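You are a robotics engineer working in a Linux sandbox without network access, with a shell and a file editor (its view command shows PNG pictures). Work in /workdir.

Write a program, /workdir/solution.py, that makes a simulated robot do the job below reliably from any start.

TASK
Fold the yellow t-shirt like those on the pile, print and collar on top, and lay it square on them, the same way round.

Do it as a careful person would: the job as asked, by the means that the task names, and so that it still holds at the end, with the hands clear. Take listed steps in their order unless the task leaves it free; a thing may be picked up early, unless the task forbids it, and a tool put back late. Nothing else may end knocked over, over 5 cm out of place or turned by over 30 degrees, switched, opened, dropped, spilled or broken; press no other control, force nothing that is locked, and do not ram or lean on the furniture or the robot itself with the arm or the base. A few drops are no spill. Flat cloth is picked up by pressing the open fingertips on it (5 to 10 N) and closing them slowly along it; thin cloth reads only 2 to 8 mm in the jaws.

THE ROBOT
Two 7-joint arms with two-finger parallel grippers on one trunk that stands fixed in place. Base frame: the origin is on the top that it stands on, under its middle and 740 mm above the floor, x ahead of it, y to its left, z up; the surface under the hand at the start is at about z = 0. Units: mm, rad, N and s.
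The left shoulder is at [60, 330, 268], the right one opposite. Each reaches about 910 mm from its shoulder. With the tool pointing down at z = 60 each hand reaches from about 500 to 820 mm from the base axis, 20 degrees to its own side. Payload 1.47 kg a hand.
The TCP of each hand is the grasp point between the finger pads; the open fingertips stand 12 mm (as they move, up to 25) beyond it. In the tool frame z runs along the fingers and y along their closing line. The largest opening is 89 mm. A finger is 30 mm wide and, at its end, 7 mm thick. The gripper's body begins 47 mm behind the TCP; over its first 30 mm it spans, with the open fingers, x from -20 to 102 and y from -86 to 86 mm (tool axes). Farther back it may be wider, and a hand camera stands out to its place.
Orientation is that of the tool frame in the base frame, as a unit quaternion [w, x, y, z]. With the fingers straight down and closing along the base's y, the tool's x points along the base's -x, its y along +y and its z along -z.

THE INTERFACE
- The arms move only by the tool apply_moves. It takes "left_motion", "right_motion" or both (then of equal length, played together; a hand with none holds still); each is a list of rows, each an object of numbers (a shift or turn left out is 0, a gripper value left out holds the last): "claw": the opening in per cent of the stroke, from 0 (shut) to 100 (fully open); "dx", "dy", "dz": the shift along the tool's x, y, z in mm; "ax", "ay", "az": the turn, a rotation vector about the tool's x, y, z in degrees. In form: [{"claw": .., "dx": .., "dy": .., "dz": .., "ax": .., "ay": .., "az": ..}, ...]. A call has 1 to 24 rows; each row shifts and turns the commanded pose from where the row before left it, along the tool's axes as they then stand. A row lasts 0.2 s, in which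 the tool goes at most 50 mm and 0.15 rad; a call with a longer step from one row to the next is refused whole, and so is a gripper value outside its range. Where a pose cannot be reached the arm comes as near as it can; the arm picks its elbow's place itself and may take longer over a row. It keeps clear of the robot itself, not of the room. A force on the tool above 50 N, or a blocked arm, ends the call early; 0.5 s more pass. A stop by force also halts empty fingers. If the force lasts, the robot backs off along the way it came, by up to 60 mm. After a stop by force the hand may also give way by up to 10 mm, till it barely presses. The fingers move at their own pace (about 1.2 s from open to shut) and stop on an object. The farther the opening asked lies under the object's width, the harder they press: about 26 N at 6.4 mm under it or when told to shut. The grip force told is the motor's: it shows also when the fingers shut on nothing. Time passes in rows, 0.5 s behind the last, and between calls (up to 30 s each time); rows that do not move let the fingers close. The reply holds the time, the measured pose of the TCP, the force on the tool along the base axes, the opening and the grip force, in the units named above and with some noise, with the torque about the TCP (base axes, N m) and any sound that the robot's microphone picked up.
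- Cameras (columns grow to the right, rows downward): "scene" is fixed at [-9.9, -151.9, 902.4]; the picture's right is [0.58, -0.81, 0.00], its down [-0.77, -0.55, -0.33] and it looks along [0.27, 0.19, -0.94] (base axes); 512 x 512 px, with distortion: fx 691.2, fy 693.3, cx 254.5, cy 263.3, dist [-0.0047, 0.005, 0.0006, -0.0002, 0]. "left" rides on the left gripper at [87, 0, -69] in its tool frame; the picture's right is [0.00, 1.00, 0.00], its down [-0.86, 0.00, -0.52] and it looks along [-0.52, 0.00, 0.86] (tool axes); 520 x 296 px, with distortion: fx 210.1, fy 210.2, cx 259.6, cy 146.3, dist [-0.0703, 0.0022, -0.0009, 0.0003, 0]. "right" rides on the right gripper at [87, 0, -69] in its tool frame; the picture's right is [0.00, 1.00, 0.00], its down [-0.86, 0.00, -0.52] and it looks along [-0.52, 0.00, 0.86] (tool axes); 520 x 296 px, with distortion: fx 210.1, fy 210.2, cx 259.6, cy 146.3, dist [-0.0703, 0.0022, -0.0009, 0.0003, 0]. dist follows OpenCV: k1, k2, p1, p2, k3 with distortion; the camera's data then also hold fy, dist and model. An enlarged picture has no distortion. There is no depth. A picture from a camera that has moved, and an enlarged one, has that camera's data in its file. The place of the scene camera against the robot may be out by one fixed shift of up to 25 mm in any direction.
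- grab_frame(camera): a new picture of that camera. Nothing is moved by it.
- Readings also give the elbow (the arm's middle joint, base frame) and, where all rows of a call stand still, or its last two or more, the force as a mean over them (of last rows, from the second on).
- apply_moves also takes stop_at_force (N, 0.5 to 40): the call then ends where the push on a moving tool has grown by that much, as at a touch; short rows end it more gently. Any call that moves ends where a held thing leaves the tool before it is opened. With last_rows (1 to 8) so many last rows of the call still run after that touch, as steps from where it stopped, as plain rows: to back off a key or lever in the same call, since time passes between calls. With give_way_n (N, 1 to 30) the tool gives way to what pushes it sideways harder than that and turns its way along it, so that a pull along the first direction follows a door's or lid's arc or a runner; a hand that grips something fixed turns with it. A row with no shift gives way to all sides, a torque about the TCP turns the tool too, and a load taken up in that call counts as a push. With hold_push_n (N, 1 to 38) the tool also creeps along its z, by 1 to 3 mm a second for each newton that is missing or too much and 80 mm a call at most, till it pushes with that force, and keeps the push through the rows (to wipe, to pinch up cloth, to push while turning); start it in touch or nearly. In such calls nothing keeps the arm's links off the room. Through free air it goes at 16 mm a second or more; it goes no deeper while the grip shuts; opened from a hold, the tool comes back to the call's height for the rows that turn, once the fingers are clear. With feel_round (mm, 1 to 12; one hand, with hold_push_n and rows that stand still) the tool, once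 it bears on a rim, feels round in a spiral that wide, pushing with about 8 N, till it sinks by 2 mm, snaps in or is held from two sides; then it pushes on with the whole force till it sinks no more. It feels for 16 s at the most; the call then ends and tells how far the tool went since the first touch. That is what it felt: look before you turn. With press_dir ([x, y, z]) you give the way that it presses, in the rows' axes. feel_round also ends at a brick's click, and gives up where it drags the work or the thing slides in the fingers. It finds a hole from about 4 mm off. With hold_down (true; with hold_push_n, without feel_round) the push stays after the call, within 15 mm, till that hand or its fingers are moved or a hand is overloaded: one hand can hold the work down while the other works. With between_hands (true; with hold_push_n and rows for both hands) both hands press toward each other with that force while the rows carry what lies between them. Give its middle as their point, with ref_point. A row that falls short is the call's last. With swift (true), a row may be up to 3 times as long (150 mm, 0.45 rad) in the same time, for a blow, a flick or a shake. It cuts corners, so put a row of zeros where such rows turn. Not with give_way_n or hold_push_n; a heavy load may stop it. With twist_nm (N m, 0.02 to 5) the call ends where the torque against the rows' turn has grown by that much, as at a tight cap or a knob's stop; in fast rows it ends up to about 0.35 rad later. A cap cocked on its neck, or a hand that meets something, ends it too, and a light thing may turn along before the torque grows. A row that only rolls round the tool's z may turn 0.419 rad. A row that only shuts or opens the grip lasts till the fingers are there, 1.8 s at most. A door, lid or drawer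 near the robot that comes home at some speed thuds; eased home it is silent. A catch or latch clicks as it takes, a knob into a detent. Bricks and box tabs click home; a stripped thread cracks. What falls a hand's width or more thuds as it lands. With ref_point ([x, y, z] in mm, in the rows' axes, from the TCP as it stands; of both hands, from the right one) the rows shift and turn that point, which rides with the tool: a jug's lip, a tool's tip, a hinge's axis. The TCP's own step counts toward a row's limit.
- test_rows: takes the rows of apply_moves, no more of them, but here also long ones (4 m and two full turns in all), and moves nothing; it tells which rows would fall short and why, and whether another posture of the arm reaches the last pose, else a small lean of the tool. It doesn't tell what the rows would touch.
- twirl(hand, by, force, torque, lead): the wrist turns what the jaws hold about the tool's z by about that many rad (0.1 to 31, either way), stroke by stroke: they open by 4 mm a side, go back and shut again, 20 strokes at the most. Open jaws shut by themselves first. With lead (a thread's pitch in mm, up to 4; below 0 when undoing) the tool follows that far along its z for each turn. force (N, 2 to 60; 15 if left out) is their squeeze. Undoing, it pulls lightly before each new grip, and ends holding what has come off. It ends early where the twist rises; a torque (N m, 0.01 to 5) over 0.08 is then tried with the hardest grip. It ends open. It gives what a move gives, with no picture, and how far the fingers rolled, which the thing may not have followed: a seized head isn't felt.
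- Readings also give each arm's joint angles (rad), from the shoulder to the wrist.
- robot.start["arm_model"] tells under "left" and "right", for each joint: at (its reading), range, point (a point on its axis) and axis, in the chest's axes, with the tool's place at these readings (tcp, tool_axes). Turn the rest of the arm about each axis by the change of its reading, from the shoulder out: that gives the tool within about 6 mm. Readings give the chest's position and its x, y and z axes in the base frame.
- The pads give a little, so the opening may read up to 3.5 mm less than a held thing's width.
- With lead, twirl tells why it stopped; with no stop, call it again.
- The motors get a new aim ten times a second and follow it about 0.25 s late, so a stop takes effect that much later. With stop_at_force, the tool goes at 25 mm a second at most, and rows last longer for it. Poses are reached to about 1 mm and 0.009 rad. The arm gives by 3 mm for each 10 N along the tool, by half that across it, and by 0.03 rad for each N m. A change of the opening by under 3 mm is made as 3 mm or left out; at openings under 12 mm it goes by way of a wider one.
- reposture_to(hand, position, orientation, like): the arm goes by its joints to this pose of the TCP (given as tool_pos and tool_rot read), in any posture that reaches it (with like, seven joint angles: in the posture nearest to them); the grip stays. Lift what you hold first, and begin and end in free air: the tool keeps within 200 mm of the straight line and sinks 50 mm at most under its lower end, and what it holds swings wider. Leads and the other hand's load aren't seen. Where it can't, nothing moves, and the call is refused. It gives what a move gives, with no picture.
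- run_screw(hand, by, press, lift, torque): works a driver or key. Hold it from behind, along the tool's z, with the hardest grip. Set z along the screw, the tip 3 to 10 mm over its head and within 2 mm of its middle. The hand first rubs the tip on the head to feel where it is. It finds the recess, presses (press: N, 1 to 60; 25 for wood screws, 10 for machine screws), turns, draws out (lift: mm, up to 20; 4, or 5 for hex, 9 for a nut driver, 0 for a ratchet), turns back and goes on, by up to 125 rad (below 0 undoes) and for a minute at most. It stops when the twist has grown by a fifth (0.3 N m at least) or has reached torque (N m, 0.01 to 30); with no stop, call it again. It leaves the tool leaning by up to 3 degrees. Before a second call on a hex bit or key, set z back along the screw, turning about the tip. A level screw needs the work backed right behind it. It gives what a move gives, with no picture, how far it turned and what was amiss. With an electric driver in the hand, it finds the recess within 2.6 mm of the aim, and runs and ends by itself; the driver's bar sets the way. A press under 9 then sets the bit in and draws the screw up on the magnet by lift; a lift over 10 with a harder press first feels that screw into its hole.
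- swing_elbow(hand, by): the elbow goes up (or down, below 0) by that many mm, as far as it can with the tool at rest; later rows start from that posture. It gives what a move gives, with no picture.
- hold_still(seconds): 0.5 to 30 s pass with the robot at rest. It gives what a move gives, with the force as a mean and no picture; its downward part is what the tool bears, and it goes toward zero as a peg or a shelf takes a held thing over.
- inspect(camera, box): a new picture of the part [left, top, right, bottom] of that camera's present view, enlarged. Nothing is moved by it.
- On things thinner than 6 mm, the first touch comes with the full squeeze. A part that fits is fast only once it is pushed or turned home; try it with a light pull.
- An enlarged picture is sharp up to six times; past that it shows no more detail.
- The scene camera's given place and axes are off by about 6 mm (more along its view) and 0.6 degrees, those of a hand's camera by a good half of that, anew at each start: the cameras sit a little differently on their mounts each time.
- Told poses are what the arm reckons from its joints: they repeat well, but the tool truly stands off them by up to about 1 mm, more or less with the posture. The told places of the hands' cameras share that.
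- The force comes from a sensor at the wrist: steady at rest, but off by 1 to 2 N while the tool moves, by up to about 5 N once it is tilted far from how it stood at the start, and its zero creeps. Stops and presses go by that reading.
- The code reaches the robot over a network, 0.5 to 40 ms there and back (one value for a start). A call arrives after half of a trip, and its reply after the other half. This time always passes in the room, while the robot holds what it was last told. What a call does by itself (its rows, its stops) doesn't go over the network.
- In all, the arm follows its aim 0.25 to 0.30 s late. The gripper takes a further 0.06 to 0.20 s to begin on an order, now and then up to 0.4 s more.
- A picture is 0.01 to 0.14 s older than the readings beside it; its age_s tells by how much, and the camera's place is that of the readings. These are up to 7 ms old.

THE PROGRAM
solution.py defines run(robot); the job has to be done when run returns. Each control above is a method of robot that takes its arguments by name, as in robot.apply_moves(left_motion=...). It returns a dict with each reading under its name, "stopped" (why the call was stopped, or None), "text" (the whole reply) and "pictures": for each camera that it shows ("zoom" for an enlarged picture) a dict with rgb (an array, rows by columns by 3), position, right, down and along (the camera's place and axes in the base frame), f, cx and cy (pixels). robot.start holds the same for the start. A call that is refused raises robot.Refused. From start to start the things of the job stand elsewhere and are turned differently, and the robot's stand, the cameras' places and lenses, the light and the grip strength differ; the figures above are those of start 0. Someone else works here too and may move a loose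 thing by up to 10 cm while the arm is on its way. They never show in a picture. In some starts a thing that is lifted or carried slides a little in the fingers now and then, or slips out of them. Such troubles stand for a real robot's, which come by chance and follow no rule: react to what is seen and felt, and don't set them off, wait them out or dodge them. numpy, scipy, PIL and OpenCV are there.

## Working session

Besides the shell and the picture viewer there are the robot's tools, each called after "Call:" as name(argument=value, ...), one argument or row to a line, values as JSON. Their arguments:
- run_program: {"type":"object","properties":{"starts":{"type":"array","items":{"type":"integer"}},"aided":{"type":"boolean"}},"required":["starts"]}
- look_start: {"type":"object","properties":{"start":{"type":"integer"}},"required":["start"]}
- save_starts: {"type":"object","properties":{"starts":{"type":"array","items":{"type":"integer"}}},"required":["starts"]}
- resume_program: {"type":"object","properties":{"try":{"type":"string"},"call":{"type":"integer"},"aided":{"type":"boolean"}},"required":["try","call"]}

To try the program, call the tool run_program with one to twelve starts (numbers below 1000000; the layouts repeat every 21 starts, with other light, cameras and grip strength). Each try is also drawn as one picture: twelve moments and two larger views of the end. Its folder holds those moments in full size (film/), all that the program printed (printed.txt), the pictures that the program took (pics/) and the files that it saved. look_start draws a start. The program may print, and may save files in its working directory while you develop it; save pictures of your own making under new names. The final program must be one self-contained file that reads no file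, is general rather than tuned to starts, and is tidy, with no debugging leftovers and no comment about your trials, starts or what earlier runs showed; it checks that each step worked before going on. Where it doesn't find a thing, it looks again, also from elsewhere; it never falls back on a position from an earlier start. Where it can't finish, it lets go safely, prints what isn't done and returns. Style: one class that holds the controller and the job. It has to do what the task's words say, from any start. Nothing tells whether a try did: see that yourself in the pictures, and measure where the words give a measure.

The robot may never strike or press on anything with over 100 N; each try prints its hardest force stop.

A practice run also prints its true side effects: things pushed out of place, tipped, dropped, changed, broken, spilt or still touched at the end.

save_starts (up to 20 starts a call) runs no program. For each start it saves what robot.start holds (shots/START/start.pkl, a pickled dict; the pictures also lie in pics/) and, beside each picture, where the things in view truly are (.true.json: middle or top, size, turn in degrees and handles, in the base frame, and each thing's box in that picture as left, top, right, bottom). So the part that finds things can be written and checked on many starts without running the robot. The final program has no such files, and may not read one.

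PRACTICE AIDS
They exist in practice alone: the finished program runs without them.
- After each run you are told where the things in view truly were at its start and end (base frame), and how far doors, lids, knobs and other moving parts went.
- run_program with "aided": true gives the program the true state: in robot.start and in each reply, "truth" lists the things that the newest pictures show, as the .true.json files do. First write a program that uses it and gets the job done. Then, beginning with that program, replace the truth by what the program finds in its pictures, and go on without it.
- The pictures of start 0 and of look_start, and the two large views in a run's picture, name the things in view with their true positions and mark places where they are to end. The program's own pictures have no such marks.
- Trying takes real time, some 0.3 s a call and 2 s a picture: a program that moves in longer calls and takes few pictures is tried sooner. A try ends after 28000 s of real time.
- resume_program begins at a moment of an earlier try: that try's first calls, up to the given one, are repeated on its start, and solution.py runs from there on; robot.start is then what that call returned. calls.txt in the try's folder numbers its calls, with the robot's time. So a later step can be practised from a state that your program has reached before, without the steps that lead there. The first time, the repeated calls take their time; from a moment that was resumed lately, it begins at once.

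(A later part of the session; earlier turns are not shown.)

```bash
cd /workdir; cat src/3_plan.py
```

```text
    # ------------------------------------------------------------------ kinematics

    @staticmethod
    def chain(hand, joints):
        """The place and the axes of each link, and the TCP."""
        axes, place = np.eye(3), SHOULDER[hand] + np.zeros(joints.shape[:-1] + (3,))
        places, turns = [], []
        for index, link in enumerate(LINKS):
            axes = axes @ spin(2 - index % 2, joints[..., index])
            places.append(place)
            turns.append(axes)
            place = place + axes @ link
        return places, turns, place

    def balls(self, hand, joints):
        places, turns, _ = self.chain(hand, joints)
        return np.stack([places[link] + turns[link] @ np.array(centre, float)
                         for link, *centre, _ in BALLS], axis=-2).astype(np.float32)

    @staticmethod
    def upright_posture(hand, pose):
        """Joint angles with the elbow straight up, and how far the wrist falls short."""
        tcp, axes = tool_frame(pose)
        along = axes[..., 2]
        hub = tcp - LINKS[6, 2] * along - SHOULDER[hand]
        upper, fore = length(LINKS[2]), length(LINKS[3])
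        upper_kink, fore_kink = np.arctan2(LINKS[2:4, 0], LINKS[2:4, 2])
        forearm, wrist = hub * [1, 1, 0], hub
        for _ in range(5):
            before = wrist
            wrist = hub + LINKS[5, 0] * direction(forearm - along * np.sum(forearm * along, -1)[..., None])
            span = length(wrist)
            swing = np.arctan2(wrist[..., 1], wrist[..., 0])
            bend = np.arccos(np.clip((span ** 2 - upper ** 2 - fore ** 2) / (2 * upper * fore), -1, 1))
            rise = np.arccos(np.clip((upper ** 2 + span ** 2 - fore ** 2) / (2 * upper * span), -1, 1))
            shoulder = np.arctan2(length(wrist[..., :2]), wrist[..., 2]) - rise - upper_kink
            elbow = bend + upper_kink - fore_kink
            frame = spin(2, swing) @ spin(1, shoulder + elbow)
            forearm = frame[..., 2]
        rest = np.swapaxes(frame, -1, -2) @ axes @ FLANGE
        twist = swing - np.radians(pose[..., 3])
        twist = twist + wrap(np.arctan2(rest[..., 2, 1], -rest[..., 2, 0]) - twist, 2 * np.pi)
        joints = np.stack([swing, shoulder, 0 * swing, elbow, np.arctan2(rest[..., 1, 2], rest[..., 0, 2]),
                           np.arccos(np.clip(rest[..., 2, 2], -1, 1)), twist], axis=-1)
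        return joints, np.maximum(span - upper - fore, 0) + length(wrist - before)

    def track(self, hand, joints, poses):
        """The joint angles through which the arm's own controller follows poses."""
        states = []
        for tcp, axes in zip(*tool_frame(poses)):
            for _ in range(2):
                places, turns, now = self.chain(hand, joints)
                miss = axes @ FLANGE @ turns[6].T
                miss = np.r_[(tcp - now) / 300, (miss - miss.T)[[2, 0, 1], [1, 2, 0]] / 2]
                pins = np.array([turn[:, 2 - index % 2] for index, turn in enumerate(turns)])
                rates = np.hstack([np.cross(pins, now - places) / 300, pins])
                step = rates @ np.linalg.solve(rates.T @ rates + 1e-4 * np.eye(6), miss)
                joints = joints + np.clip(step, -0.3, 0.3)
            states.append(joints)
        return np.array(states)

    # -------------------------------------------------------------------- planning

    def strain(self, joints, balls, short, pile, caution=0.0):
        """Zero well inside all limits, about one at a joint's end or at a touch."""
        x, y, z = np.moveaxis(balls, -1, 0)
        gaps = [x - min(REAR_LIMIT, self.far - TABLE_DEPTH) - caution, FRONT_LIMIT - x, z + 8,
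                y - self.ends[0] + SIDE_ROOM, self.ends[1] + SIDE_ROOM - y]
        for *place, radius, height in COLUMNS:
            aside = np.maximum(np.hypot(x - place[0], y - place[1]) - radius, 0)
            gaps.append(np.hypot(aside, np.maximum(z - height, 0)))
            gaps[-1][..., :2] = 1e3
        if pile is not None:
            gaps.append(np.hypot(pile_distance(pile, balls[..., :2]), np.maximum(z - pile.top, 0)) + 8)
        room = excess(1 - (np.min(gaps, axis=0) - RADII) / 25).max(-1)
        own = self.clash(balls[..., WRIST:, :], balls[..., :2, :], RADII[WRIST:], RADII[:2] - 20)
        ends = excess(np.maximum(JOINT_LOW - joints, joints - JOINT_HIGH) / 0.25).sum(-1)
        return room + own + ends + excess(short / 6)

    @staticmethod
    def clash(balls, others, radii=SHY_RADII, other_radii=SHY_RADII):
        squares = (np.sum(balls ** 2, -1)[..., None] + np.sum(others ** 2, -1)[..., None, :]
                   - 2 * balls @ np.swapaxes(others, -1, -2))
        gaps = np.sqrt(np.maximum(squares, 0)) - radii[:, None] - other_radii
        return excess(1 - gaps.min(axis=(-1, -2)) / 30)

    def lone_strain(self, hand, poses, pile, caution=0.0):
        """The strain of one arm in poses, while the other one rests."""
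        joints, short = self.upright_posture(hand, poses)
        balls = self.balls(hand, joints)
        return self.strain(joints, balls, short, pile, caution) + self.clash(balls, self.resting(OTHER[hand]))

    def resting(self, hand):
        return self.balls(hand, self.upright_posture(hand, self.rest_pose(hand))[0])

    def options(self, hand, route, pile):
        """All orientations at each point of a route, with their costs and the arm's balls."""
        poses, costs = [], []
        for way in route:
            outward = heading(way.tip - SHOULDER[hand])
            yaws = outward + wrap(way.jaws - outward, 15) + YAWS
            angles = np.stack(np.meshgrid(yaws, PITCHES, ROLLS, indexing="ij"), axis=-1)
            pose = np.concatenate([np.broadcast_to(way.tip, angles.shape), angles], axis=-1)
            askew = np.cos(np.radians(angles[..., 0] - way.jaws)) ** 2
            cost = 12 * way.firm * askew + 1e3 * (askew > 0.6) * (way.firm >= 0.2)
            axes = tool_frame(pose)[1]
            cost += 3 * way.bias * length(axes[..., :2, 2] - way.lean) ** 2
            if way.firm >= 1:
                rising = axes[..., 2, 1] * (axes[..., :2, 1] @ way.lean) > 0
                cost += 1e3 * (abs(angles[..., 2]) > rising * np.degrees(length(way.lean)) + 6)
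                cost += 0.25 * abs(angles[..., 1] / 12) ** 4
            poses.append(pose)
            costs.append(cost)
        poses = np.array(poses)
        joints, short = self.upright_posture(hand, poses)
        balls = self.balls(hand, joints)
        return poses, np.array(costs) + 10 * self.strain(joints, balls, short, pile, 25.0), balls

    @staticmethod
    def cheapest(route, poses, costs, stiffness):
        """The cheapest sequence of orientations that twists no firm hold: its cost and its indices."""
        def turning(step, axis):
            before, after = (np.moveaxis(poses[k, ..., 3 + axis], axis, 0)[:, 0, 0] for k in (step - 1, step))
            change, (start, end) = after[:, None] - before, route[step - 1:step + 1]
            cost = stiffness * change ** 2 * (0.02, 0.05, 0.05)[axis] / (length(end.tip - start.tip) + 30)
            firm = min(start.firm, end.firm)
            most = (1, 1, 360) if firm >= 1 else (35 if firm >= 0.2 else 720, 360, 360)
            return cost + 1e3 * (abs(change - (not axis) * wrap(end.jaws - start.jaws, 180)) > most[axis])

        totals = [costs[0]]
        for step in range(1, len(poses)):
            total = totals[-1]
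            for axis in range(3):
                total = (np.moveaxis(total, axis, -1)[..., None, :] + turning(step, axis)).min(-1)
                total = np.moveaxis(total, -1, axis)
            totals.append(total + costs[step])
        picks = [np.unravel_index(totals[-1].argmin(), totals[-1].shape)]
        for step in range(len(poses) - 1, 0, -1):
            total = totals[step - 1] + sum(np.ix_(*[turning(step, axis)[picks[0][axis]] for axis in range(3)]))
            picks.insert(0, np.unravel_index(total.argmin(), total.shape))
        return totals[-1].min(), (np.arange(len(poses)), *np.transpose(picks))

    @staticmethod
    def subdivide(paths, pace):
        """Cuts paths of equal length into steps that one row can make."""
        poses = np.array(list(paths.values()))
        parts = [poses[:, :1]]
        for start, end in zip(np.moveaxis(poses[:, :-1], 1, 0), np.moveaxis(poses[:, 1:], 1, 0)):
            change = end - start
            turn = np.hypot(abs(change[:, 3]) + abs(change[:, 5]) * 0.9, change[:, 4]).max()
            turn = max(turn, np.hypot(change[:, 3], abs(change[:, 4]) + abs(change[:, 5])).max())
            count = int(max(length(change[:, :3]).max() / pace, turn / 8.0, 0.01) + 0.999)
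            parts.append(start[:, None] + change[:, None] * np.arange(1, count + 1)[:, None] / count)
        return dict(zip(paths, np.concatenate(parts, axis=1)))

    @staticmethod
    def part_way(start, end, share):
        return end._replace(tip=start.tip + share * (end.tip - start.tip), firm=min(start.firm, end.firm),
                            jaws=start.jaws + share * wrap(end.jaws - start.jaws, 180))

    def plan(self, stages, pile, stiffness=1.0):
        """Chooses the orientations for stages, each a list of points {hand: Way}.

        An arm that has no part in them is taken to rest.
        """
        points, cuts = [], []
        for stage in stages:
            for point in stage:
                last = points[-1] if points else point
                count = int(max(length(point[hand].tip - last[hand].tip) for hand in point) / 125) + 1
                points += [{hand: self.part_way(last[hand], way, step / count) for hand, way in point.items()}
                           for step in range(1, count)] + [point]
            cuts.append(len(points))
        hands = list(points[0])
        routes = {hand: [point[hand] for point in points] for hand in hands}
        options = {hand: self.options(hand, routes[hand], pile) for hand in hands}
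        taken = {hand: self.resting(hand)[None] for hand in HANDS}
        paths, cost = {}, {}
        for hand in hands * len(hands):
            poses, costs, balls = options[hand]
            costs = costs.copy()
            if OTHER[hand] in paths or len(hands) == 1:
                others = np.broadcast_to(taken[OTHER[hand]], (len(poses), len(BALLS), 3))
                for here, mine, other in zip(costs, balls, others):
                    likely = here < here.min() + 15
                    here[~likely] += 100
                    here[likely] += 10 * self.clash(mine[likely], other)
            cost[hand], picks = self.cheapest(routes[hand], poses, costs, stiffness)
            paths[hand], taken[hand] = poses[picks], balls[picks]
        strain = 0.0
        for hand, poses in self.subdivide(paths, 50).items():
            joints, short = self.upright_posture(hand, poses)
            taken[hand] = self.balls(hand, joints)
            strain = np.maximum(strain, self.strain(joints, taken[hand], short, pile))
        strain = np.maximum(strain, self.clash(taken["left"], taken["right"])).max()
        parts = [{hand: path[start:end] for hand, path in paths.items()} for start, end in zip([0] + cuts, cuts)]
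        plans = [Plan(sum(cost.values()) + 10 * strain, strain, parts)]
        if strain > EASY and stiffness < 5 and sum(cost.values()) < 120:
            plans.append(self.plan(stages, pile, 5.0))
        return min(plans, key=lambda plan: plan.strain)

    def best_plan(self, choices, pile):
        """The first easy plan among the choices, else the cheapest feasible one."""
        plans = []
        for stages in choices:
            plans.append(self.plan(stages, pile))
            if plans[-1].strain < 0.2 and plans[-1].cost < 10:
                break
        plans = [plan for plan in plans if plan.strain < UTMOST]
        if not plans:
            raise Mishap("the arms cannot reach")
        return min(plans, key=lambda plan: plan.cost).paths

    @staticmethod
    def rest_pose(hand):
        return np.array([400.0, 440.0 * SIDE[hand], 260.0, 0.0, 0.0, 0.0])

    @staticmethod
    def pair(centre, z, line, span, jaws=(90, 90), firm=0.1, lean=(0.0, 0.0), bias=1.0):
        """Both hands on a level line, which heads from the right one to the left one."""
        return {hand: Way(above(centre + SIDE[hand] * span / 2 * unit(line), z), line + turn, firm, lean, bias)
                for hand, turn in zip(HANDS, jaws)}

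    def wheel(self, centres, z, lines, span):
        """Both hands going from one centre to another while their line turns."""
        count = int(max(abs(lines[1] - lines[0]) / 30, length(centres[1] - centres[0]) / 125)) + 2
        return [self.pair(centre, z, line, span, firm=0.3)
                for centre, line in zip(np.linspace(*centres, count), np.linspace(*lines, count))]

    @staticmethod
    def approach(spots, z=0.0, lean=(0.0, 0.0)):
        """The points of a pinch: a hover, then the spots {hand: (place, closing line)} with a lean that grows."""
        middle = np.mean([place for place, _ in spots.values()], axis=0)
        hover = {}
        for hand, (place, jaws) in spots.items():
            reach = place + direction(place - middle) * max(125 - length(place - middle), 0) - SHOULDER[hand][:2]
            over = SHOULDER[hand][:2] + direction(reach) * np.clip(length(reach), 230, 730)
            hover[hand] = Way(above(over, z + 110), jaws, 0.3)
        return [hover] + [{hand: Way(above(place, z), jaws, 1.0, now, 1 + 28 * length(now))
                           for hand, (place, jaws) in spots.items()} for now in [(0.0, 0.0)] + [lean] * any(lean)]

    @staticmethod
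    def leaving(point, away=(0.0, 0.0), rise=35.0):
        """The two points by which opened fingers draw up and off the cloth."""
        return [{hand: way._replace(tip=way.tip + above(away, rise)) for hand, way in point.items()},
                {hand: Way(way.tip + above(away, 250) * 0.4, way.jaws, bias=0.3) for hand, way in point.items()}]

    @staticmethod
    def shifted(paths, shifts):
        return {hand: path + np.r_[shifts[hand], 0, 0, 0, 0] for hand, path in paths.items()}
```

```bash
cd /workdir; cat src/4_move.py
```

```text
    # ---------------------------------------------------------------------- moving

    def measured(self, hand, yaw_near=0.0):
        w, *vector = self.now[hand + "_tool_rot"]
        turn = Rotation.from_quat([*vector, w])
        yaw, pitch, roll = turn.as_euler("ZYX", degrees=True)
        tip = np.array(self.now[hand + "_tool_pos"]) + turn.apply([0, 0, FINGER])
        return np.array([*tip, yaw_near + wrap(yaw - yaw_near), pitch, wrap(roll - 180)])

    def joints(self, hand):
        return np.array(self.now[hand + "_joint angles"]) * SENSE[hand]

    def command(self, name, **arguments):
        try:
            self.now = getattr(self.robot, name)(**arguments)
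        except self.robot.Refused as refusal:
            raise Blocked(f"{name} was refused: {refusal}") from refusal

    @staticmethod
    def rows(poses):
        """The rows that lead from the first of some poses through the others."""
        tcp, axes = tool_frame(poses)
        back = np.swapaxes(axes[:-1], -1, -2)
        shifts = (back @ np.diff(tcp, axis=0)[..., None])[..., 0]
        turns = Rotation.from_matrix(back @ axes[1:]).as_rotvec(degrees=True)
        return [dict(zip(("dx", "dy", "dz", "ax", "ay", "az"), row)) for row in np.hstack([shifts, turns]).round(4).tolist()]

    def play(self, paths, **options):
        """One call of rows, from each path's first pose to its last."""
        self.command("apply_moves", **{hand + "_motion": self.rows(poses) for hand, poses in paths.items()}, **options)
        missed = False
        for hand, poses in paths.items():
            reached = self.measured(hand, poses[-1, 3])
            off = length(reached[:3] - poses[-1, :3]) > 20
            self.aim[hand] = reached if off or self.now["stopped"] else poses[-1]
            missed |= off
        if any(self.now[hand + "_opening"] < THINNEST for hand in self.holding):
            raise Mishap("the cloth slipped out")
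        if (self.now["stopped"] or missed) and "stop_at_force" not in options:
            raise Mishap(self.now["stopped"] or "a hand fell short")

    def foresee(self, paths):
        """How many of the poses the arms can follow before an elbow is due to be raised, whose, and the strains."""
        joints = {hand: self.joints(hand)[None] for hand in HANDS}
        for hand, poses in paths.items():
            joints[hand] = self.track(hand, self.joints(hand), poses)
        balls = {hand: self.balls(hand, joints[hand]) for hand in HANDS}
        count, bent, strains = min(len(next(iter(paths.values()))) - 1, 24), None, 0.0
        for hand, poses in paths.items():
            upright = self.upright_posture(hand, poses)[0]
            ideal = self.balls(hand, upright)
            strain, least = (self.strain(state, mine, 0, None) + self.clash(mine, balls[OTHER[hand]], RADII, RADII)
                             for state, mine in ((joints[hand], balls[hand]), (upright, ideal)))
            worse = (strain > least + 0.3) | (abs(joints[hand][:, 2]) > 1.2)
            drifted = length(self.chain(hand, (joints[hand] + upright) / 2)[2] - tool_frame(poses)[0]) > 14
            due = (worse | drifted & (worse.any() | (poses[:, 2] > 150)))[1:count + 1]
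            if due.any():
                count, bent = int(due.argmax()), hand
            strains = np.maximum(strains, strain)
        return count, bent, strains

    def raise_elbow(self, hand):
        """Puts a drifted elbow straight up again, if there is room for the swing."""
        swing = self.balls(hand, np.linspace(self.joints(hand), self.upright_posture(hand, self.aim[hand])[0], 8))
        if self.strain(JOINT_MIDDLE, swing, 0, None).max() < 1:
            with suppress(Mishap):
                self.reposture(hand, self.aim[hand])

    def settle(self, seconds):
        """Readies the arms for laying, and lets the hanging cloth come to rest."""
        for hand in HANDS:
            if abs(self.joints(hand)[2]) > 0.3:
                self.raise_elbow(hand)
        self.command("hold_still", seconds=seconds)

    def glide(self, paths, pace=45.0, **options):
        """Moves the hands together through poses, raising an elbow again where it has drifted."""
        for hand, path in paths.items():
            self.aim[hand] = self.aim[hand] + [0, 0, 0, 360 * round((path[0][3] - self.aim[hand][3]) / 360), 0, 0]
        paths = self.subdivide({hand: np.vstack([self.aim[hand], path]) for hand, path in paths.items()}, pace)
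        done, raised = 0, set()
        while done < len(next(iter(paths.values()))) - 1:
            count, bent, strains = self.foresee({hand: path[done:] for hand, path in paths.items()})
            if not count and (bent in raised or abs(self.joints(bent)[2]) < 0.03):
                count = 1 + np.cumprod(strains[2:4] < BEARABLE).sum()
            if strains[:count + 1].max() > max(TOO_MUCH, strains[0] + 0.05):
                raise Mishap("an arm has no room")
            if not count:
                self.raise_elbow(bent)
                raised.add(bent)
                continue
            self.play({hand: path[done:done + count + 1] for hand, path in paths.items()}, **options)
            if self.now["stopped"]:
                return
            done, raised = done + count, set()

    def set_claws(self, hands, claw):
        hands = [hand for hand in hands if abs(self.now[hand + "_opening"] - STROKE * claw / 100) > 4]
        if hands:
            self.command("apply_moves", **{hand + "_motion": [{"claw": float(claw)}] for hand in hands})

    def reposture(self, hand, pose):
        """Takes a hand to a pose by its joints, with the elbow straight up."""
        tcp, axes = tool_frame(pose)
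        *vector, w = Rotation.from_matrix(axes).as_quat().tolist()
        self.command("reposture_to", hand=hand, position=tcp.tolist(), orientation=[w, *vector],
                     like=(self.upright_posture(hand, pose)[0] * SENSE[hand]).tolist())
        self.aim[hand] = self.measured(hand, pose[3])
        if self.now["stopped"]:
            raise Mishap(self.now["stopped"])

    def risk(self, hand, poses):
        """How much more than at its ends an arm is strained while its joints go straight from pose to pose."""
        postures = [self.joints(hand), *self.upright_posture(hand, np.array(poses))[0]]
        joints = np.vstack([np.linspace(start, end, 14) for start, end in zip(postures, postures[1:])])
        balls, tcp = self.balls(hand, joints), self.chain(hand, joints)[2]
        strain = self.strain(JOINT_MIDDLE, balls, 0, self.pile)
        strain += 0.5 * self.clash(balls, self.balls(OTHER[hand], self.joints(OTHER[hand])), RADII, RADII)
        floor = 45 if self.pile is None else np.maximum(self.pile.top - excess(pile_distance(self.pile, tcp[:, :2]) / 12), 35)
        strain += excess(1 - (tcp[:, 2] - FINGER - floor) / 20)
        return strain.max() - max(strain[0], strain[-1])

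    def swing_to(self, hand, pose):
        """Takes an empty hand to a pose by its joints, by way of another place if something is in the way."""
        yaw = np.clip((self.aim[hand][3] + pose[3]) / 2, -90, 90)
        routes = [[pose]] + [[np.array([x, y, 280, yaw, 0, 0]), pose] for x in (320, 420) for y in range(-440, 441, 220)]
        for _ in range(3):
            risks = [self.risk(hand, routes[0])]
            if risks[0] > 0.3:
                risks += [self.risk(hand, route) for route in routes[1:]]
            if min(risks) > 1:
                break
            ways = [length(np.diff([self.aim[hand], *route], axis=0)[:, :3]).sum() for route in routes[:len(risks)]]
            with suppress(Blocked):
                for stop in routes.pop(np.argmin(np.add(risks, np.array(ways) / 3000))):
                    self.reposture(hand, stop)
                return
        raise Blocked("an arm has no free way")

    def travel(self, hand, pose):
        """Takes an empty hand to a pose; near the robot, the last of the way may have to be a straight line."""
        if length(self.aim[hand][:3] - pose[:3]) < 2 and length(wrap(self.aim[hand][3:] - pose[3:])) < 2:
            return
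        try:
            self.swing_to(hand, pose)
        except Blocked:
            if pose[0] > 330:
                raise
            self.swing_to(hand, np.r_[350, 0.9 * pose[1], max(pose[2], 200), pose[3:]])
            self.glide({hand: [pose]})

    def rest(self, hands=HANDS):
        """Takes hands to their rests, but the other one first if it is in the way."""
        for hand in sorted(hands, key=lambda hand: -SIDE[hand] * self.aim[hand][1]):
            try:
                self.travel(hand, self.rest_pose(hand))
            except Blocked:
                if OTHER[hand] in self.holding:
                    raise
                self.travel(OTHER[hand], self.rest_pose(OTHER[hand]))
                self.travel(hand, self.rest_pose(hand))

    def hover(self, paths, claw):
        """Takes the hands to the first poses of their paths; a hand without one rests."""
        order = sorted(paths, key=lambda hand: length(self.aim[hand][:3] - self.rest_pose(hand)[:3]) < 10)
        self.rest([OTHER[order[0]]])
        for hand in order:
            self.travel(hand, paths[hand][0])
        self.set_claws(paths, claw)

    def pinch(self, paths, claw=45, pinned=None, depth=0.0):
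        """Presses the open fingertips on the cloth at the paths' ends and shuts them.

        The finger on the side that pinned points to stays in its place, so that the cloth does too.
        On cloth of some depth the hand tilts as it shuts, so that the other finger scrapes along the table.
        """
        self.hover(paths, claw)
        claws = np.array([claw] * 3 + [0] if pinned is None else [claw, claw, *np.linspace(claw, 15, 3 + claw // 16), 0])
        halves = claws * STROKE / 200
        starts, motions = {}, {}
        for hand, path in paths.items():
            level = path[-1] - path[-1, 5] * ROLL
            sign = 0 if pinned is None else np.sign(tool_frame(level)[1][:2, 1] @ pinned)
            tilts = np.arange(0.0, 21.0, 2.0)
            joints, short = self.upright_posture(hand, level - np.outer(tilts, sign * ROLL))
            most = tilts[self.strain(joints, self.balls(hand, joints), short, None) < BEARABLE].max(initial=0)
            poses = level - np.outer(np.minimum(np.degrees(depth / (2 * halves + 1)), most), sign * ROLL)
            finger = sign * halves[:, None] * tool_frame(poses)[1][..., 1]
            poses[:, :3] += finger[0] - finger
            starts[hand] = poses[0] + np.outer([45, 9 + depth / 2 + 15 * abs(np.sin(np.radians(level[4])))], UP)
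            motions[hand + "_motion"] = [dict(row, claw=float(now)) for row, now in zip(self.rows(poses), claws[1:])]
        self.glide(starts)
        self.command("apply_moves", **motions, hold_push_n=7.0)
        stopped = self.now["stopped"]
        self.set_claws([hand for hand in paths if self.now[hand + "_opening"] > 9], 0)
        for hand in paths:
            self.aim[hand] = self.measured(hand, self.aim[hand][3]) - 3.5 * UP
        self.holding = set(paths)
        if stopped or any(self.now[hand + "_opening"] < SOUND_HOLD for hand in paths):
            self.misses += 1
            self.release()
            raise Miss("the fingers missed the cloth")
        self.misses = 0

    def deeper(self):
        """How much farther into the cloth a pinch is to go after misses."""
        return 6.0 * (self.misses % 4)

    def release(self, retreat=None, claw=40, keep=()):
        """Opens the fingers and draws them off the cloth, straight up if no way is given."""
        hands, self.holding = sorted(self.holding - set(keep)), set(keep)
        self.command("apply_moves", **{hand + "_motion": [{"claw": float(claw)}] * 3 for hand in hands})
        with suppress(Mishap):
            self.glide(retreat or {hand: [self.aim[hand] + 80 * UP] for hand in hands})

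    def set_down(self, courses):
        """Lets the shirt hang from one hand, and takes it down by the easiest of some courses."""
        hand = max(self.holding, key=lambda hand: self.now[hand + "_opening"])
        if len(self.holding) > 1:
            self.release(keep=[hand])
        self.rest([OTHER[hand]])
        start = (np.array([self.trail_line(), self.aim[hand][1]]), 520)
        routes = [[{hand: Way(above(*point), bias=0.4)} for point in [start] + course] for course in courses]
        carry, retreat = self.best_plan([[route, self.leaving(route[-1])] for route in routes], self.pile)
        self.glide({hand: [self.aim[hand] + max(200 - self.aim[hand][2], 0) * UP]})
        self.reposture(hand, carry[hand][0])
        self.glide(carry)
        self.release(retreat)
        self.spot, self.stacked = np.mean([place for place, _ in courses[0]], axis=0), False

    def recover(self):
        """Lets go of whatever the hands still hold, low over the free part of the table."""
        tips = np.array([self.aim[hand][:3] for hand in self.holding if self.now[hand + "_opening"] >= THINNEST])
        with suppress(Mishap):
            if len(tips) and (tips[:, 2].max() > 150 or self.stacked):
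                self.set_down(self.trails())
        if self.holding:
            self.release()
```

```bash
cd /workdir; cat src/5_see.py
```

```text
    # ---------------------------------------------------------------------- seeing

    @staticmethod
    def project(picture, points):
        offset = points - np.array(picture["position"])
        depth = np.maximum(offset @ picture["along"], 1.0)
        x, y = offset @ picture["right"] / depth, offset @ picture["down"] / depth
        if "dist" in picture:
            square = np.minimum(x * x + y * y, 3.0)
            gain = 1 + picture["dist"][0] * square + picture["dist"][1] * square ** 2
            x, y = x * gain, y * gain
        return np.stack([picture["cx"] + picture["f"] * x, picture["cy"] + picture.get("fy", picture["f"]) * y], -1)

    def colours(self, view, z):
        """Masks on the table's grid, for things at height z: yellow cloth, blue print, table.

        Of the pictures in a view, a later one counts wherever it shows the place.
        """
        flat = np.zeros(GRID + (3,), np.float32)
        for picture in view:
            pixels = self.project(picture, np.dstack([self.cells, np.full(GRID, z)])).astype(np.float32)
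            shown = ((pixels > 1) & (pixels < np.array(picture["rgb"].shape[1::-1]) - 2)).all(-1)
            flat[shown] = cv2.remap(cv2.GaussianBlur(picture["rgb"], (0, 0), 0.7), pixels, None, cv2.INTER_LINEAR)[shown]
        red, green, blue = np.moveaxis(flat, -1, 0)
        yellow = (green > 1.6 * blue) & (red > 0.9 * green) & (red < 1.7 * green) & (red > 40)
        printed = (blue > 1.25 * green) & (red > 0.72 * green) & (blue > 45)
        table = (green > 1.22 * red) & (blue > 1.1 * red) & (blue < 1.35 * green) & (green > 35)
        x, y = np.moveaxis(self.cells, -1, 0)
        inside = (x < self.far + 20) & (y > self.ends[0] - 20) & (y < self.ends[1] + 20)
        return yellow & inside, ndimage.binary_opening(printed & inside), table

    @staticmethod
    def blobs(mask, least):
        """The connected parts of a mask with at least that area, the largest first."""
        labels, _ = ndimage.label(mask)
        areas = np.bincount(labels.ravel())[1:] * CELL ** 2
        return [labels == index + 1 for index in np.argsort(-areas) if areas[index] >= least]

    @staticmethod
    def solid(yellow, printed):
        mask = ndimage.binary_closing(yellow | printed, iterations=2)
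        return ndimage.binary_opening(ndimage.binary_fill_holes(mask), iterations=1)

    def picture(self, hand, box=None):
        """A picture from a hand's camera, or a part of it enlarged, with the camera's calibrated place."""
        if box is None:
            picture = self.robot.grab_frame(camera=hand)["pictures"][hand]
        else:
            picture = self.robot.inspect(camera=hand, box=box)["pictures"]["zoom"]
        axes = np.array([picture["right"], picture["down"], picture["along"]])
        shift, turn = self.mounts.get(hand, np.zeros((2, 3))) @ axes
        right, down, along = Rotation.from_rotvec(turn).apply(axes)
        return dict(picture, position=picture["position"] + shift, right=right, down=down, along=along)

    def snap(self, hand, target):
        """A view from a hand's camera: its whole picture, and the part round a target enlarged."""
        wide = self.picture(hand)
        size = np.array(wide["rgb"].shape[1::-1])
        corner = np.clip(self.project(wide, target) - 0.3 * size, 0, 0.4 * size)
        return [wide, self.picture(hand, np.r_[corner, corner + 0.6 * size].astype(int).tolist())]

    def viewpoint(self, hand, eye, yaw=0.0, pitch=-12.0):
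        """The cost and the pose with which a hand's camera stands at a place, turned about as asked."""
        poses = np.array([[0, 0, 0, turn, pitch - more, 0] for turn in YAWS for more in (0, 6, 12)], float)
        poses[:, :3] = eye - tool_frame(poses)[1] @ EYE
        costs = 10 * self.lone_strain(hand, poses, self.pile, 15.0)
        costs += abs(poses[:, 3] - yaw) / 30 + (pitch - poses[:, 4]) / 12
        return costs.min(), poses[costs.argmin()]

    def look(self, target, ahead, height):
        """Brings a hand's camera over a target, or somewhat ahead of it. Returns the hand and its view."""
        choices = {hand: self.viewpoint(hand, above(target + [ahead, 0, 0], height)) for hand in HANDS}
        hand = min(HANDS, key=lambda hand: choices[hand][0] - 3 * (hand in self.mounts) - SIDE[hand] * target[1] / 300)
        self.hover({hand: [choices[hand][1]]}, 100)
        return hand, self.snap(hand, target)

    def calibrate(self, hand, mark):
        """Finds how a camera sits on its hand from several sights of a print. Returns the print's height, or None."""
        self.mounts.pop(hand, None)
        outward = heading(mark[:2] - SHOULDER[hand][:2])
        spreads = np.array([2.0, 3.0, 3.0, 4.0, 0.005, 0.005, 0.005])
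        rows, sides = [np.eye(9)[2:] / spreads[:, None]], [np.eye(7)[0] * PILE_HEIGHT / spreads]
        for aside, z, yaw, pitch in SIGHTS:
            eye = above(mark[:2] + aside * SIDE[hand] * unit(outward + 90), z)
            cost, pose = self.viewpoint(hand, eye, outward / 2 + yaw, pitch)
            if cost > 9:
                continue
            with suppress(Mishap):
                self.hover({hand: [pose]}, 100)
            view = self.snap(hand, mark)
            seen = self.print_centre(view, mark[2], mark[:2])
            if seen is not None and length(seen - mark[:2]) < 50:
                axes = np.array([view[0]["right"], view[0]["down"], view[0]["along"]])
                ray = above(seen, mark[2]) - view[0]["position"]
                square = np.eye(3) - np.outer(ray, ray) / (ray @ ray)
                rows.append(square @ np.hstack([np.eye(3), -axes.T, np.cross(ray, axes).T]))
                sides.append(square @ view[0]["position"])
        fit, misfit = np.linalg.lstsq(np.vstack(rows), np.concatenate(sides), rcond=None)[:2]
        self.note("calibrated", hand, len(rows) - 1, fit[:6], np.degrees(fit[6:]) * 10, misfit)
        if len(rows) < 4 or misfit.sum() > 150:
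            return None
        self.mounts[hand] = fit[3:].reshape(2, 3)
        return fit[2]

    def survey(self):
        """Measures the table with both cameras. Returns where prints and yellow things lie."""
        for hand in sorted(HANDS, key=lambda hand: -SIDE[hand] * self.aim[hand][1]):
            self.travel(hand, np.array([450.0, 220.0 * SIDE[hand], 460.0, 0.0, -20.0, 0.0]))
        self.set_claws(HANDS, 0)
        views = [[self.picture(hand)] for hand in HANDS]
        table = np.logical_or(*[self.colours(view, 0.0)[2] for view in views])
        table = self.cells[self.blobs(ndimage.binary_opening(table, iterations=3), 0)[0]]
        self.ends = tuple(np.percentile(table[:, 1], [0.1, 99.9]))
        self.far = np.median([table[abs(table[:, 1] - y) < 20, 0].max() for y in np.arange(-300, 301, 50)])
        prints, things = [], []
        for view in views:
            yellow, printed, _ = self.colours(view, 45.0)
            prints += [self.cells[blob] for blob in self.blobs(ndimage.binary_closing(printed, iterations=4), 1200)]
            things += [self.cells[blob] for blob in self.blobs(self.solid(yellow, printed), 9000)]
        return [[points.mean(0) for points in sorted(found, key=len, reverse=True)] for found in (prints, things)]

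    def print_centre(self, view, z, near):
        """The middle of the round print that lies nearest to a place, also if a part of it is hidden."""
        printed = ndimage.binary_closing(self.colours(view, z)[1], iterations=3)
        centres = []
        for blob in self.blobs(ndimage.binary_fill_holes(printed), 4000):
            middle, circle = self.cells[blob].mean(0), cv2.minEnclosingCircle(self.cells[blob].astype(np.float32))[0]
            centres.append(middle if length(middle - circle) < 2.5 else np.array(circle))
        return min(centres, key=lambda centre: length(centre - near), default=None)

    def fit_pile(self, view, top, mark):
        """The folded shirt whose print has its middle at a mark, or None."""
        mask = self.solid(*self.colours(view, top)[:2]) & (length(self.cells - mark) < 230)
        cores = [self.cells[blob] for blob in self.blobs(ndimage.binary_opening(mask, iterations=8), 20000)]
        if not cores:
            return None
        core = min(cores, key=lambda points: length(points - mark).min())
        centre, size, angle = cv2.minAreaRect(core.astype(np.float32))
        collar = max(angle + np.arange(0, 360, 90), key=lambda turn: unit(turn) @ (centre - mark))
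        lie = Lie(np.array(centre), unit(collar))
        points = local(lie, self.cells[mask])
        points = points[(abs(points) < abs(local(lie, core)).max(0) + 14).all(1)]
        low, high = np.percentile(points, [0.1, 99.9], axis=0)
        if len(points) * CELL ** 2 < 0.82 * np.prod(high - low) or not 150 < min(size) < max(size) < 290:
            return None
        middle = (low + high) / 2
        return Pile(placed(lie, *middle), wrap(collar), *(high - low + CELL), top, local(lie, mark) - middle)

    def measure_pile(self, near, top=None):
        """Looks at the pile from straight above, or returns None. A camera is calibrated at its first sight of it."""
        pile = None
        for _ in range(4):
            hand, view = self.look(above(near, top or PILE_HEIGHT), 0, 470.0)
            mark = self.print_centre(view, top or PILE_HEIGHT, near)
            if mark is None:
                return None
            if top is None or (hand not in self.mounts and not self.stacked):
                top = self.calibrate(hand, above(mark, top or PILE_HEIGHT)) or top
                continue
            pile = self.fit_pile(view, top, mark)
            if pile is None and self.pile and length(mark - near) < 170:
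                return self.pile._replace(centre=mark - placed(pile_lie(self.pile), *self.pile.mark) + self.pile.centre)
            if pile is None or length(pile.centre - near) < 70:
                break
            near = pile.centre
        return pile

    def find_pile(self):
        """Finds the pile and the shirt anywhere on the table."""
        for _ in range(2):
            prints, things = self.survey()
            for near in prints[:3] + things[:3]:
                pile = self.measure_pile(near)
                if pile is not None:
                    self.pile = pile
                    self.spot = next((thing for thing in things if pile_distance(pile, thing) > 60), self.spot)
                    return
        raise Mishap("the pile is not in sight")

    def check_pile(self):
        """Sees where the pile now stands, by the print and the heading of its top shirt."""
        seen = self.measure_pile(self.pile.centre, self.pile.top)
        if seen is None:
            self.find_pile()
            return
        pile = self.pile._replace(centre=placed(pile_lie(seen), *seen.mark), collar=seen.collar - self.pile.skew + seen.skew)
        self.pile = pile._replace(centre=placed(pile_lie(pile), *np.negative(pile.mark)))

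    def cloth_in(self, view, z=5.0):
        """The loose shirt in a view, or None."""
        yellow, printed, _ = self.colours(view, z)
        eye = np.array(view[0]["position"])
        corners = pile_corners(self.pile, 12)
        corners = np.vstack([corners, eye[:2] + (corners - eye[:2]) * (eye[2] - z) / (eye[2] - self.pile.top)])
        hidden = np.zeros(GRID, np.uint8)
        cv2.fillConvexPoly(hidden, cv2.convexHull(((corners - ORIGIN) / CELL)[:, ::-1].astype(np.int32)), 1)
        found = self.blobs(self.solid(yellow, printed) & (hidden == 0), 12000)
        if not found:
            return None
        contours, _ = cv2.findContours(found[0].astype(np.uint8), cv2.RETR_EXTERNAL, cv2.CHAIN_APPROX_NONE)
        outline = ORIGIN + CELL * max(contours, key=len)[:, 0, ::-1]
        return Cloth(self.cells[found[0]], outline, self.cells[printed & found[0]])

    def see_shirt(self):
        """Looks at the shirt from above, searching for it if need be, and sees that the pile is in its place."""
        for attempt in range(5):
            over = above([self.middle_line(), np.clip(self.spot[1], -520, 520)], 0)
            view = self.look(over, 90, 590.0)[1]
            expected = placed(pile_lie(self.pile), *self.pile.mark)
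            mark = self.print_centre(view, self.pile.top, expected)
            if not attempt and mark is not None and 40 < length(mark - expected) < 130:
                self.check_pile()
            cloth = self.cloth_in(view)
            if cloth is None:
                self.find_pile()
                continue
            self.spot = (cloth.outline.min(0) + cloth.outline.max(0)) / 2
            if abs(self.spot[1] - over[1]) < 130 or attempt > 2:
                return cloth
        raise Mishap("the shirt is not in sight")

    def see_closely(self, place):
        """Looks at a folded shirt from right above a place on it."""
        return self.cloth_in(self.look(above(place, 10), 0, 400.0)[1], 10.0) or self.see_shirt()

    # ---------------------------------------------------------------------- shapes

    def in_reach(self, points):
        """Those of the points that lie on the table and clear of the robot's trunk."""
        return points[(points[:, 0] > NEAREST) & (points[:, 0] < self.far - 6)]

    def nip(self, cloth, tip, reach=36.0):
        """Where to pinch a corner of the cloth, and the closing line across it."""
        points = self.in_reach(cloth.points)
        reach += 1.5 * self.deeper()
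        distances = length(points - tip)
        place = points[distances < distances.min() + reach].mean(0)
        inward = points[distances < distances.min() + 2 * reach].mean(0) - place
        return place, heading(inward) + 90

    @staticmethod
    def far_ends(cloth):
        """The two points of the outline that lie farthest apart, the left one first."""
        hull = cv2.convexHull(cloth.outline.astype(np.float32))[:, 0].astype(float)
        distances = length(hull[:, None] - hull)
        return sorted(hull[list(np.unravel_index(distances.argmax(), distances.shape))], key=lambda end: -end[1])

    def find_hem(self, cloth):
        """The hem's right and left corner, seen toward the collar, if the hem lies free."""
        corners = cv2.approxPolyDP(cloth.outline.astype(np.float32), 4.0, True)[:, 0].astype(float)
        best, least = None, 0.16
        for right, left in product(corners, repeat=2):
            if not 0.6 < length(left - right) / SHIRT_WIDTH < 1.08:
                continue
            lie = self.hem_lie([right, left])
            along, aside = local(lie, cloth.points).T
            low, high = self.edges(lie, cloth, 30, 60)
            if along.min() < -20 or not 0.86 < (high - low) / SHIRT_WIDTH < 1.05:
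                continue
            if len(cloth.printed) * CELL ** 2 > 2500 and (abs(local(lie, cloth.printed).mean(0) - [265, 0]) > 70).any():
                continue
            inside = (along > -6) & (abs(aside - (low + high) / 2) < (high - low) / 2 + 4 + 0.15 * along)
            stray = np.sum((along < 150) & ~inside) / 150
            unfilled = [max(1 - np.sum(inside & (along > 0) & (along < depth)) * CELL ** 2 / (depth * (high - low)), 0)
                        for depth in (40, 150)]
            misfit = 3 * stray * CELL ** 2 / (high - low) + 0.5 * unfilled[0] + unfilled[1] + np.mean(along < -3)
            if misfit < least:
                best, least = [placed(lie, 0, low), placed(lie, 0, high)], misfit
        return best

    @staticmethod
    def edges(lie, cloth, start, end):
        """The right and the left edge of the cloth between two distances from the hem."""
        along, aside = local(lie, cloth.points).T
        band = aside[(along >= start) & (along < end)]
        return np.array([band.min(), band.max()]) if len(band) else np.zeros(2)

    @staticmethod
    def top_edge(lie, cloth, asides):
        along, aside = local(lie, cloth.points).T
        return np.array([along[abs(aside - at) < 3].max(initial=-50) for at in asides])

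    @staticmethod
    def hem_lie(hem):
        return Lie(np.mean(hem, axis=0), -across(direction(hem[1] - hem[0])))

    def spread_lie(self, cloth, hem):
        """The middle line of a shirt that lies spread from hem to collar, else None."""
        lie = self.hem_lie(hem)
        sides = np.array([self.edges(lie, cloth, start, start + 20) for start in range(20, 200, 20)])
        slope, offset = np.polyfit(np.arange(30, 200, 20), sides.mean(1), 1)
        guess = offset + slope * 300
        top = self.top_edge(lie, cloth, guess + np.arange(-150, 151, 3))
        lopsided = [np.std(top[at:at + 35] - top[at:at - 35:-1]) for at in range(35, 66)]
        neck = guess + 3 * (np.argmin(lopsided) - 15)
        origin = placed(lie, 0, offset)
        lie = Lie(origin, direction(placed(lie, SHIRT_LENGTH, (2 * neck + guess) / 3) - origin))
        top = self.top_edge(lie, cloth, [-115, -55, 55, 115]) / SHIRT_LENGTH
        halves = np.array([self.edges(lie, cloth, start, start + 20) for start in range(20, 340, 20)]) * [-1, 1]
        if (top > [0.87, 0.95, 0.95, 0.87]).all() and top.max() < 1.06 and halves.min() > 0.41 * SHIRT_WIDTH:
            return lie
        return None
```

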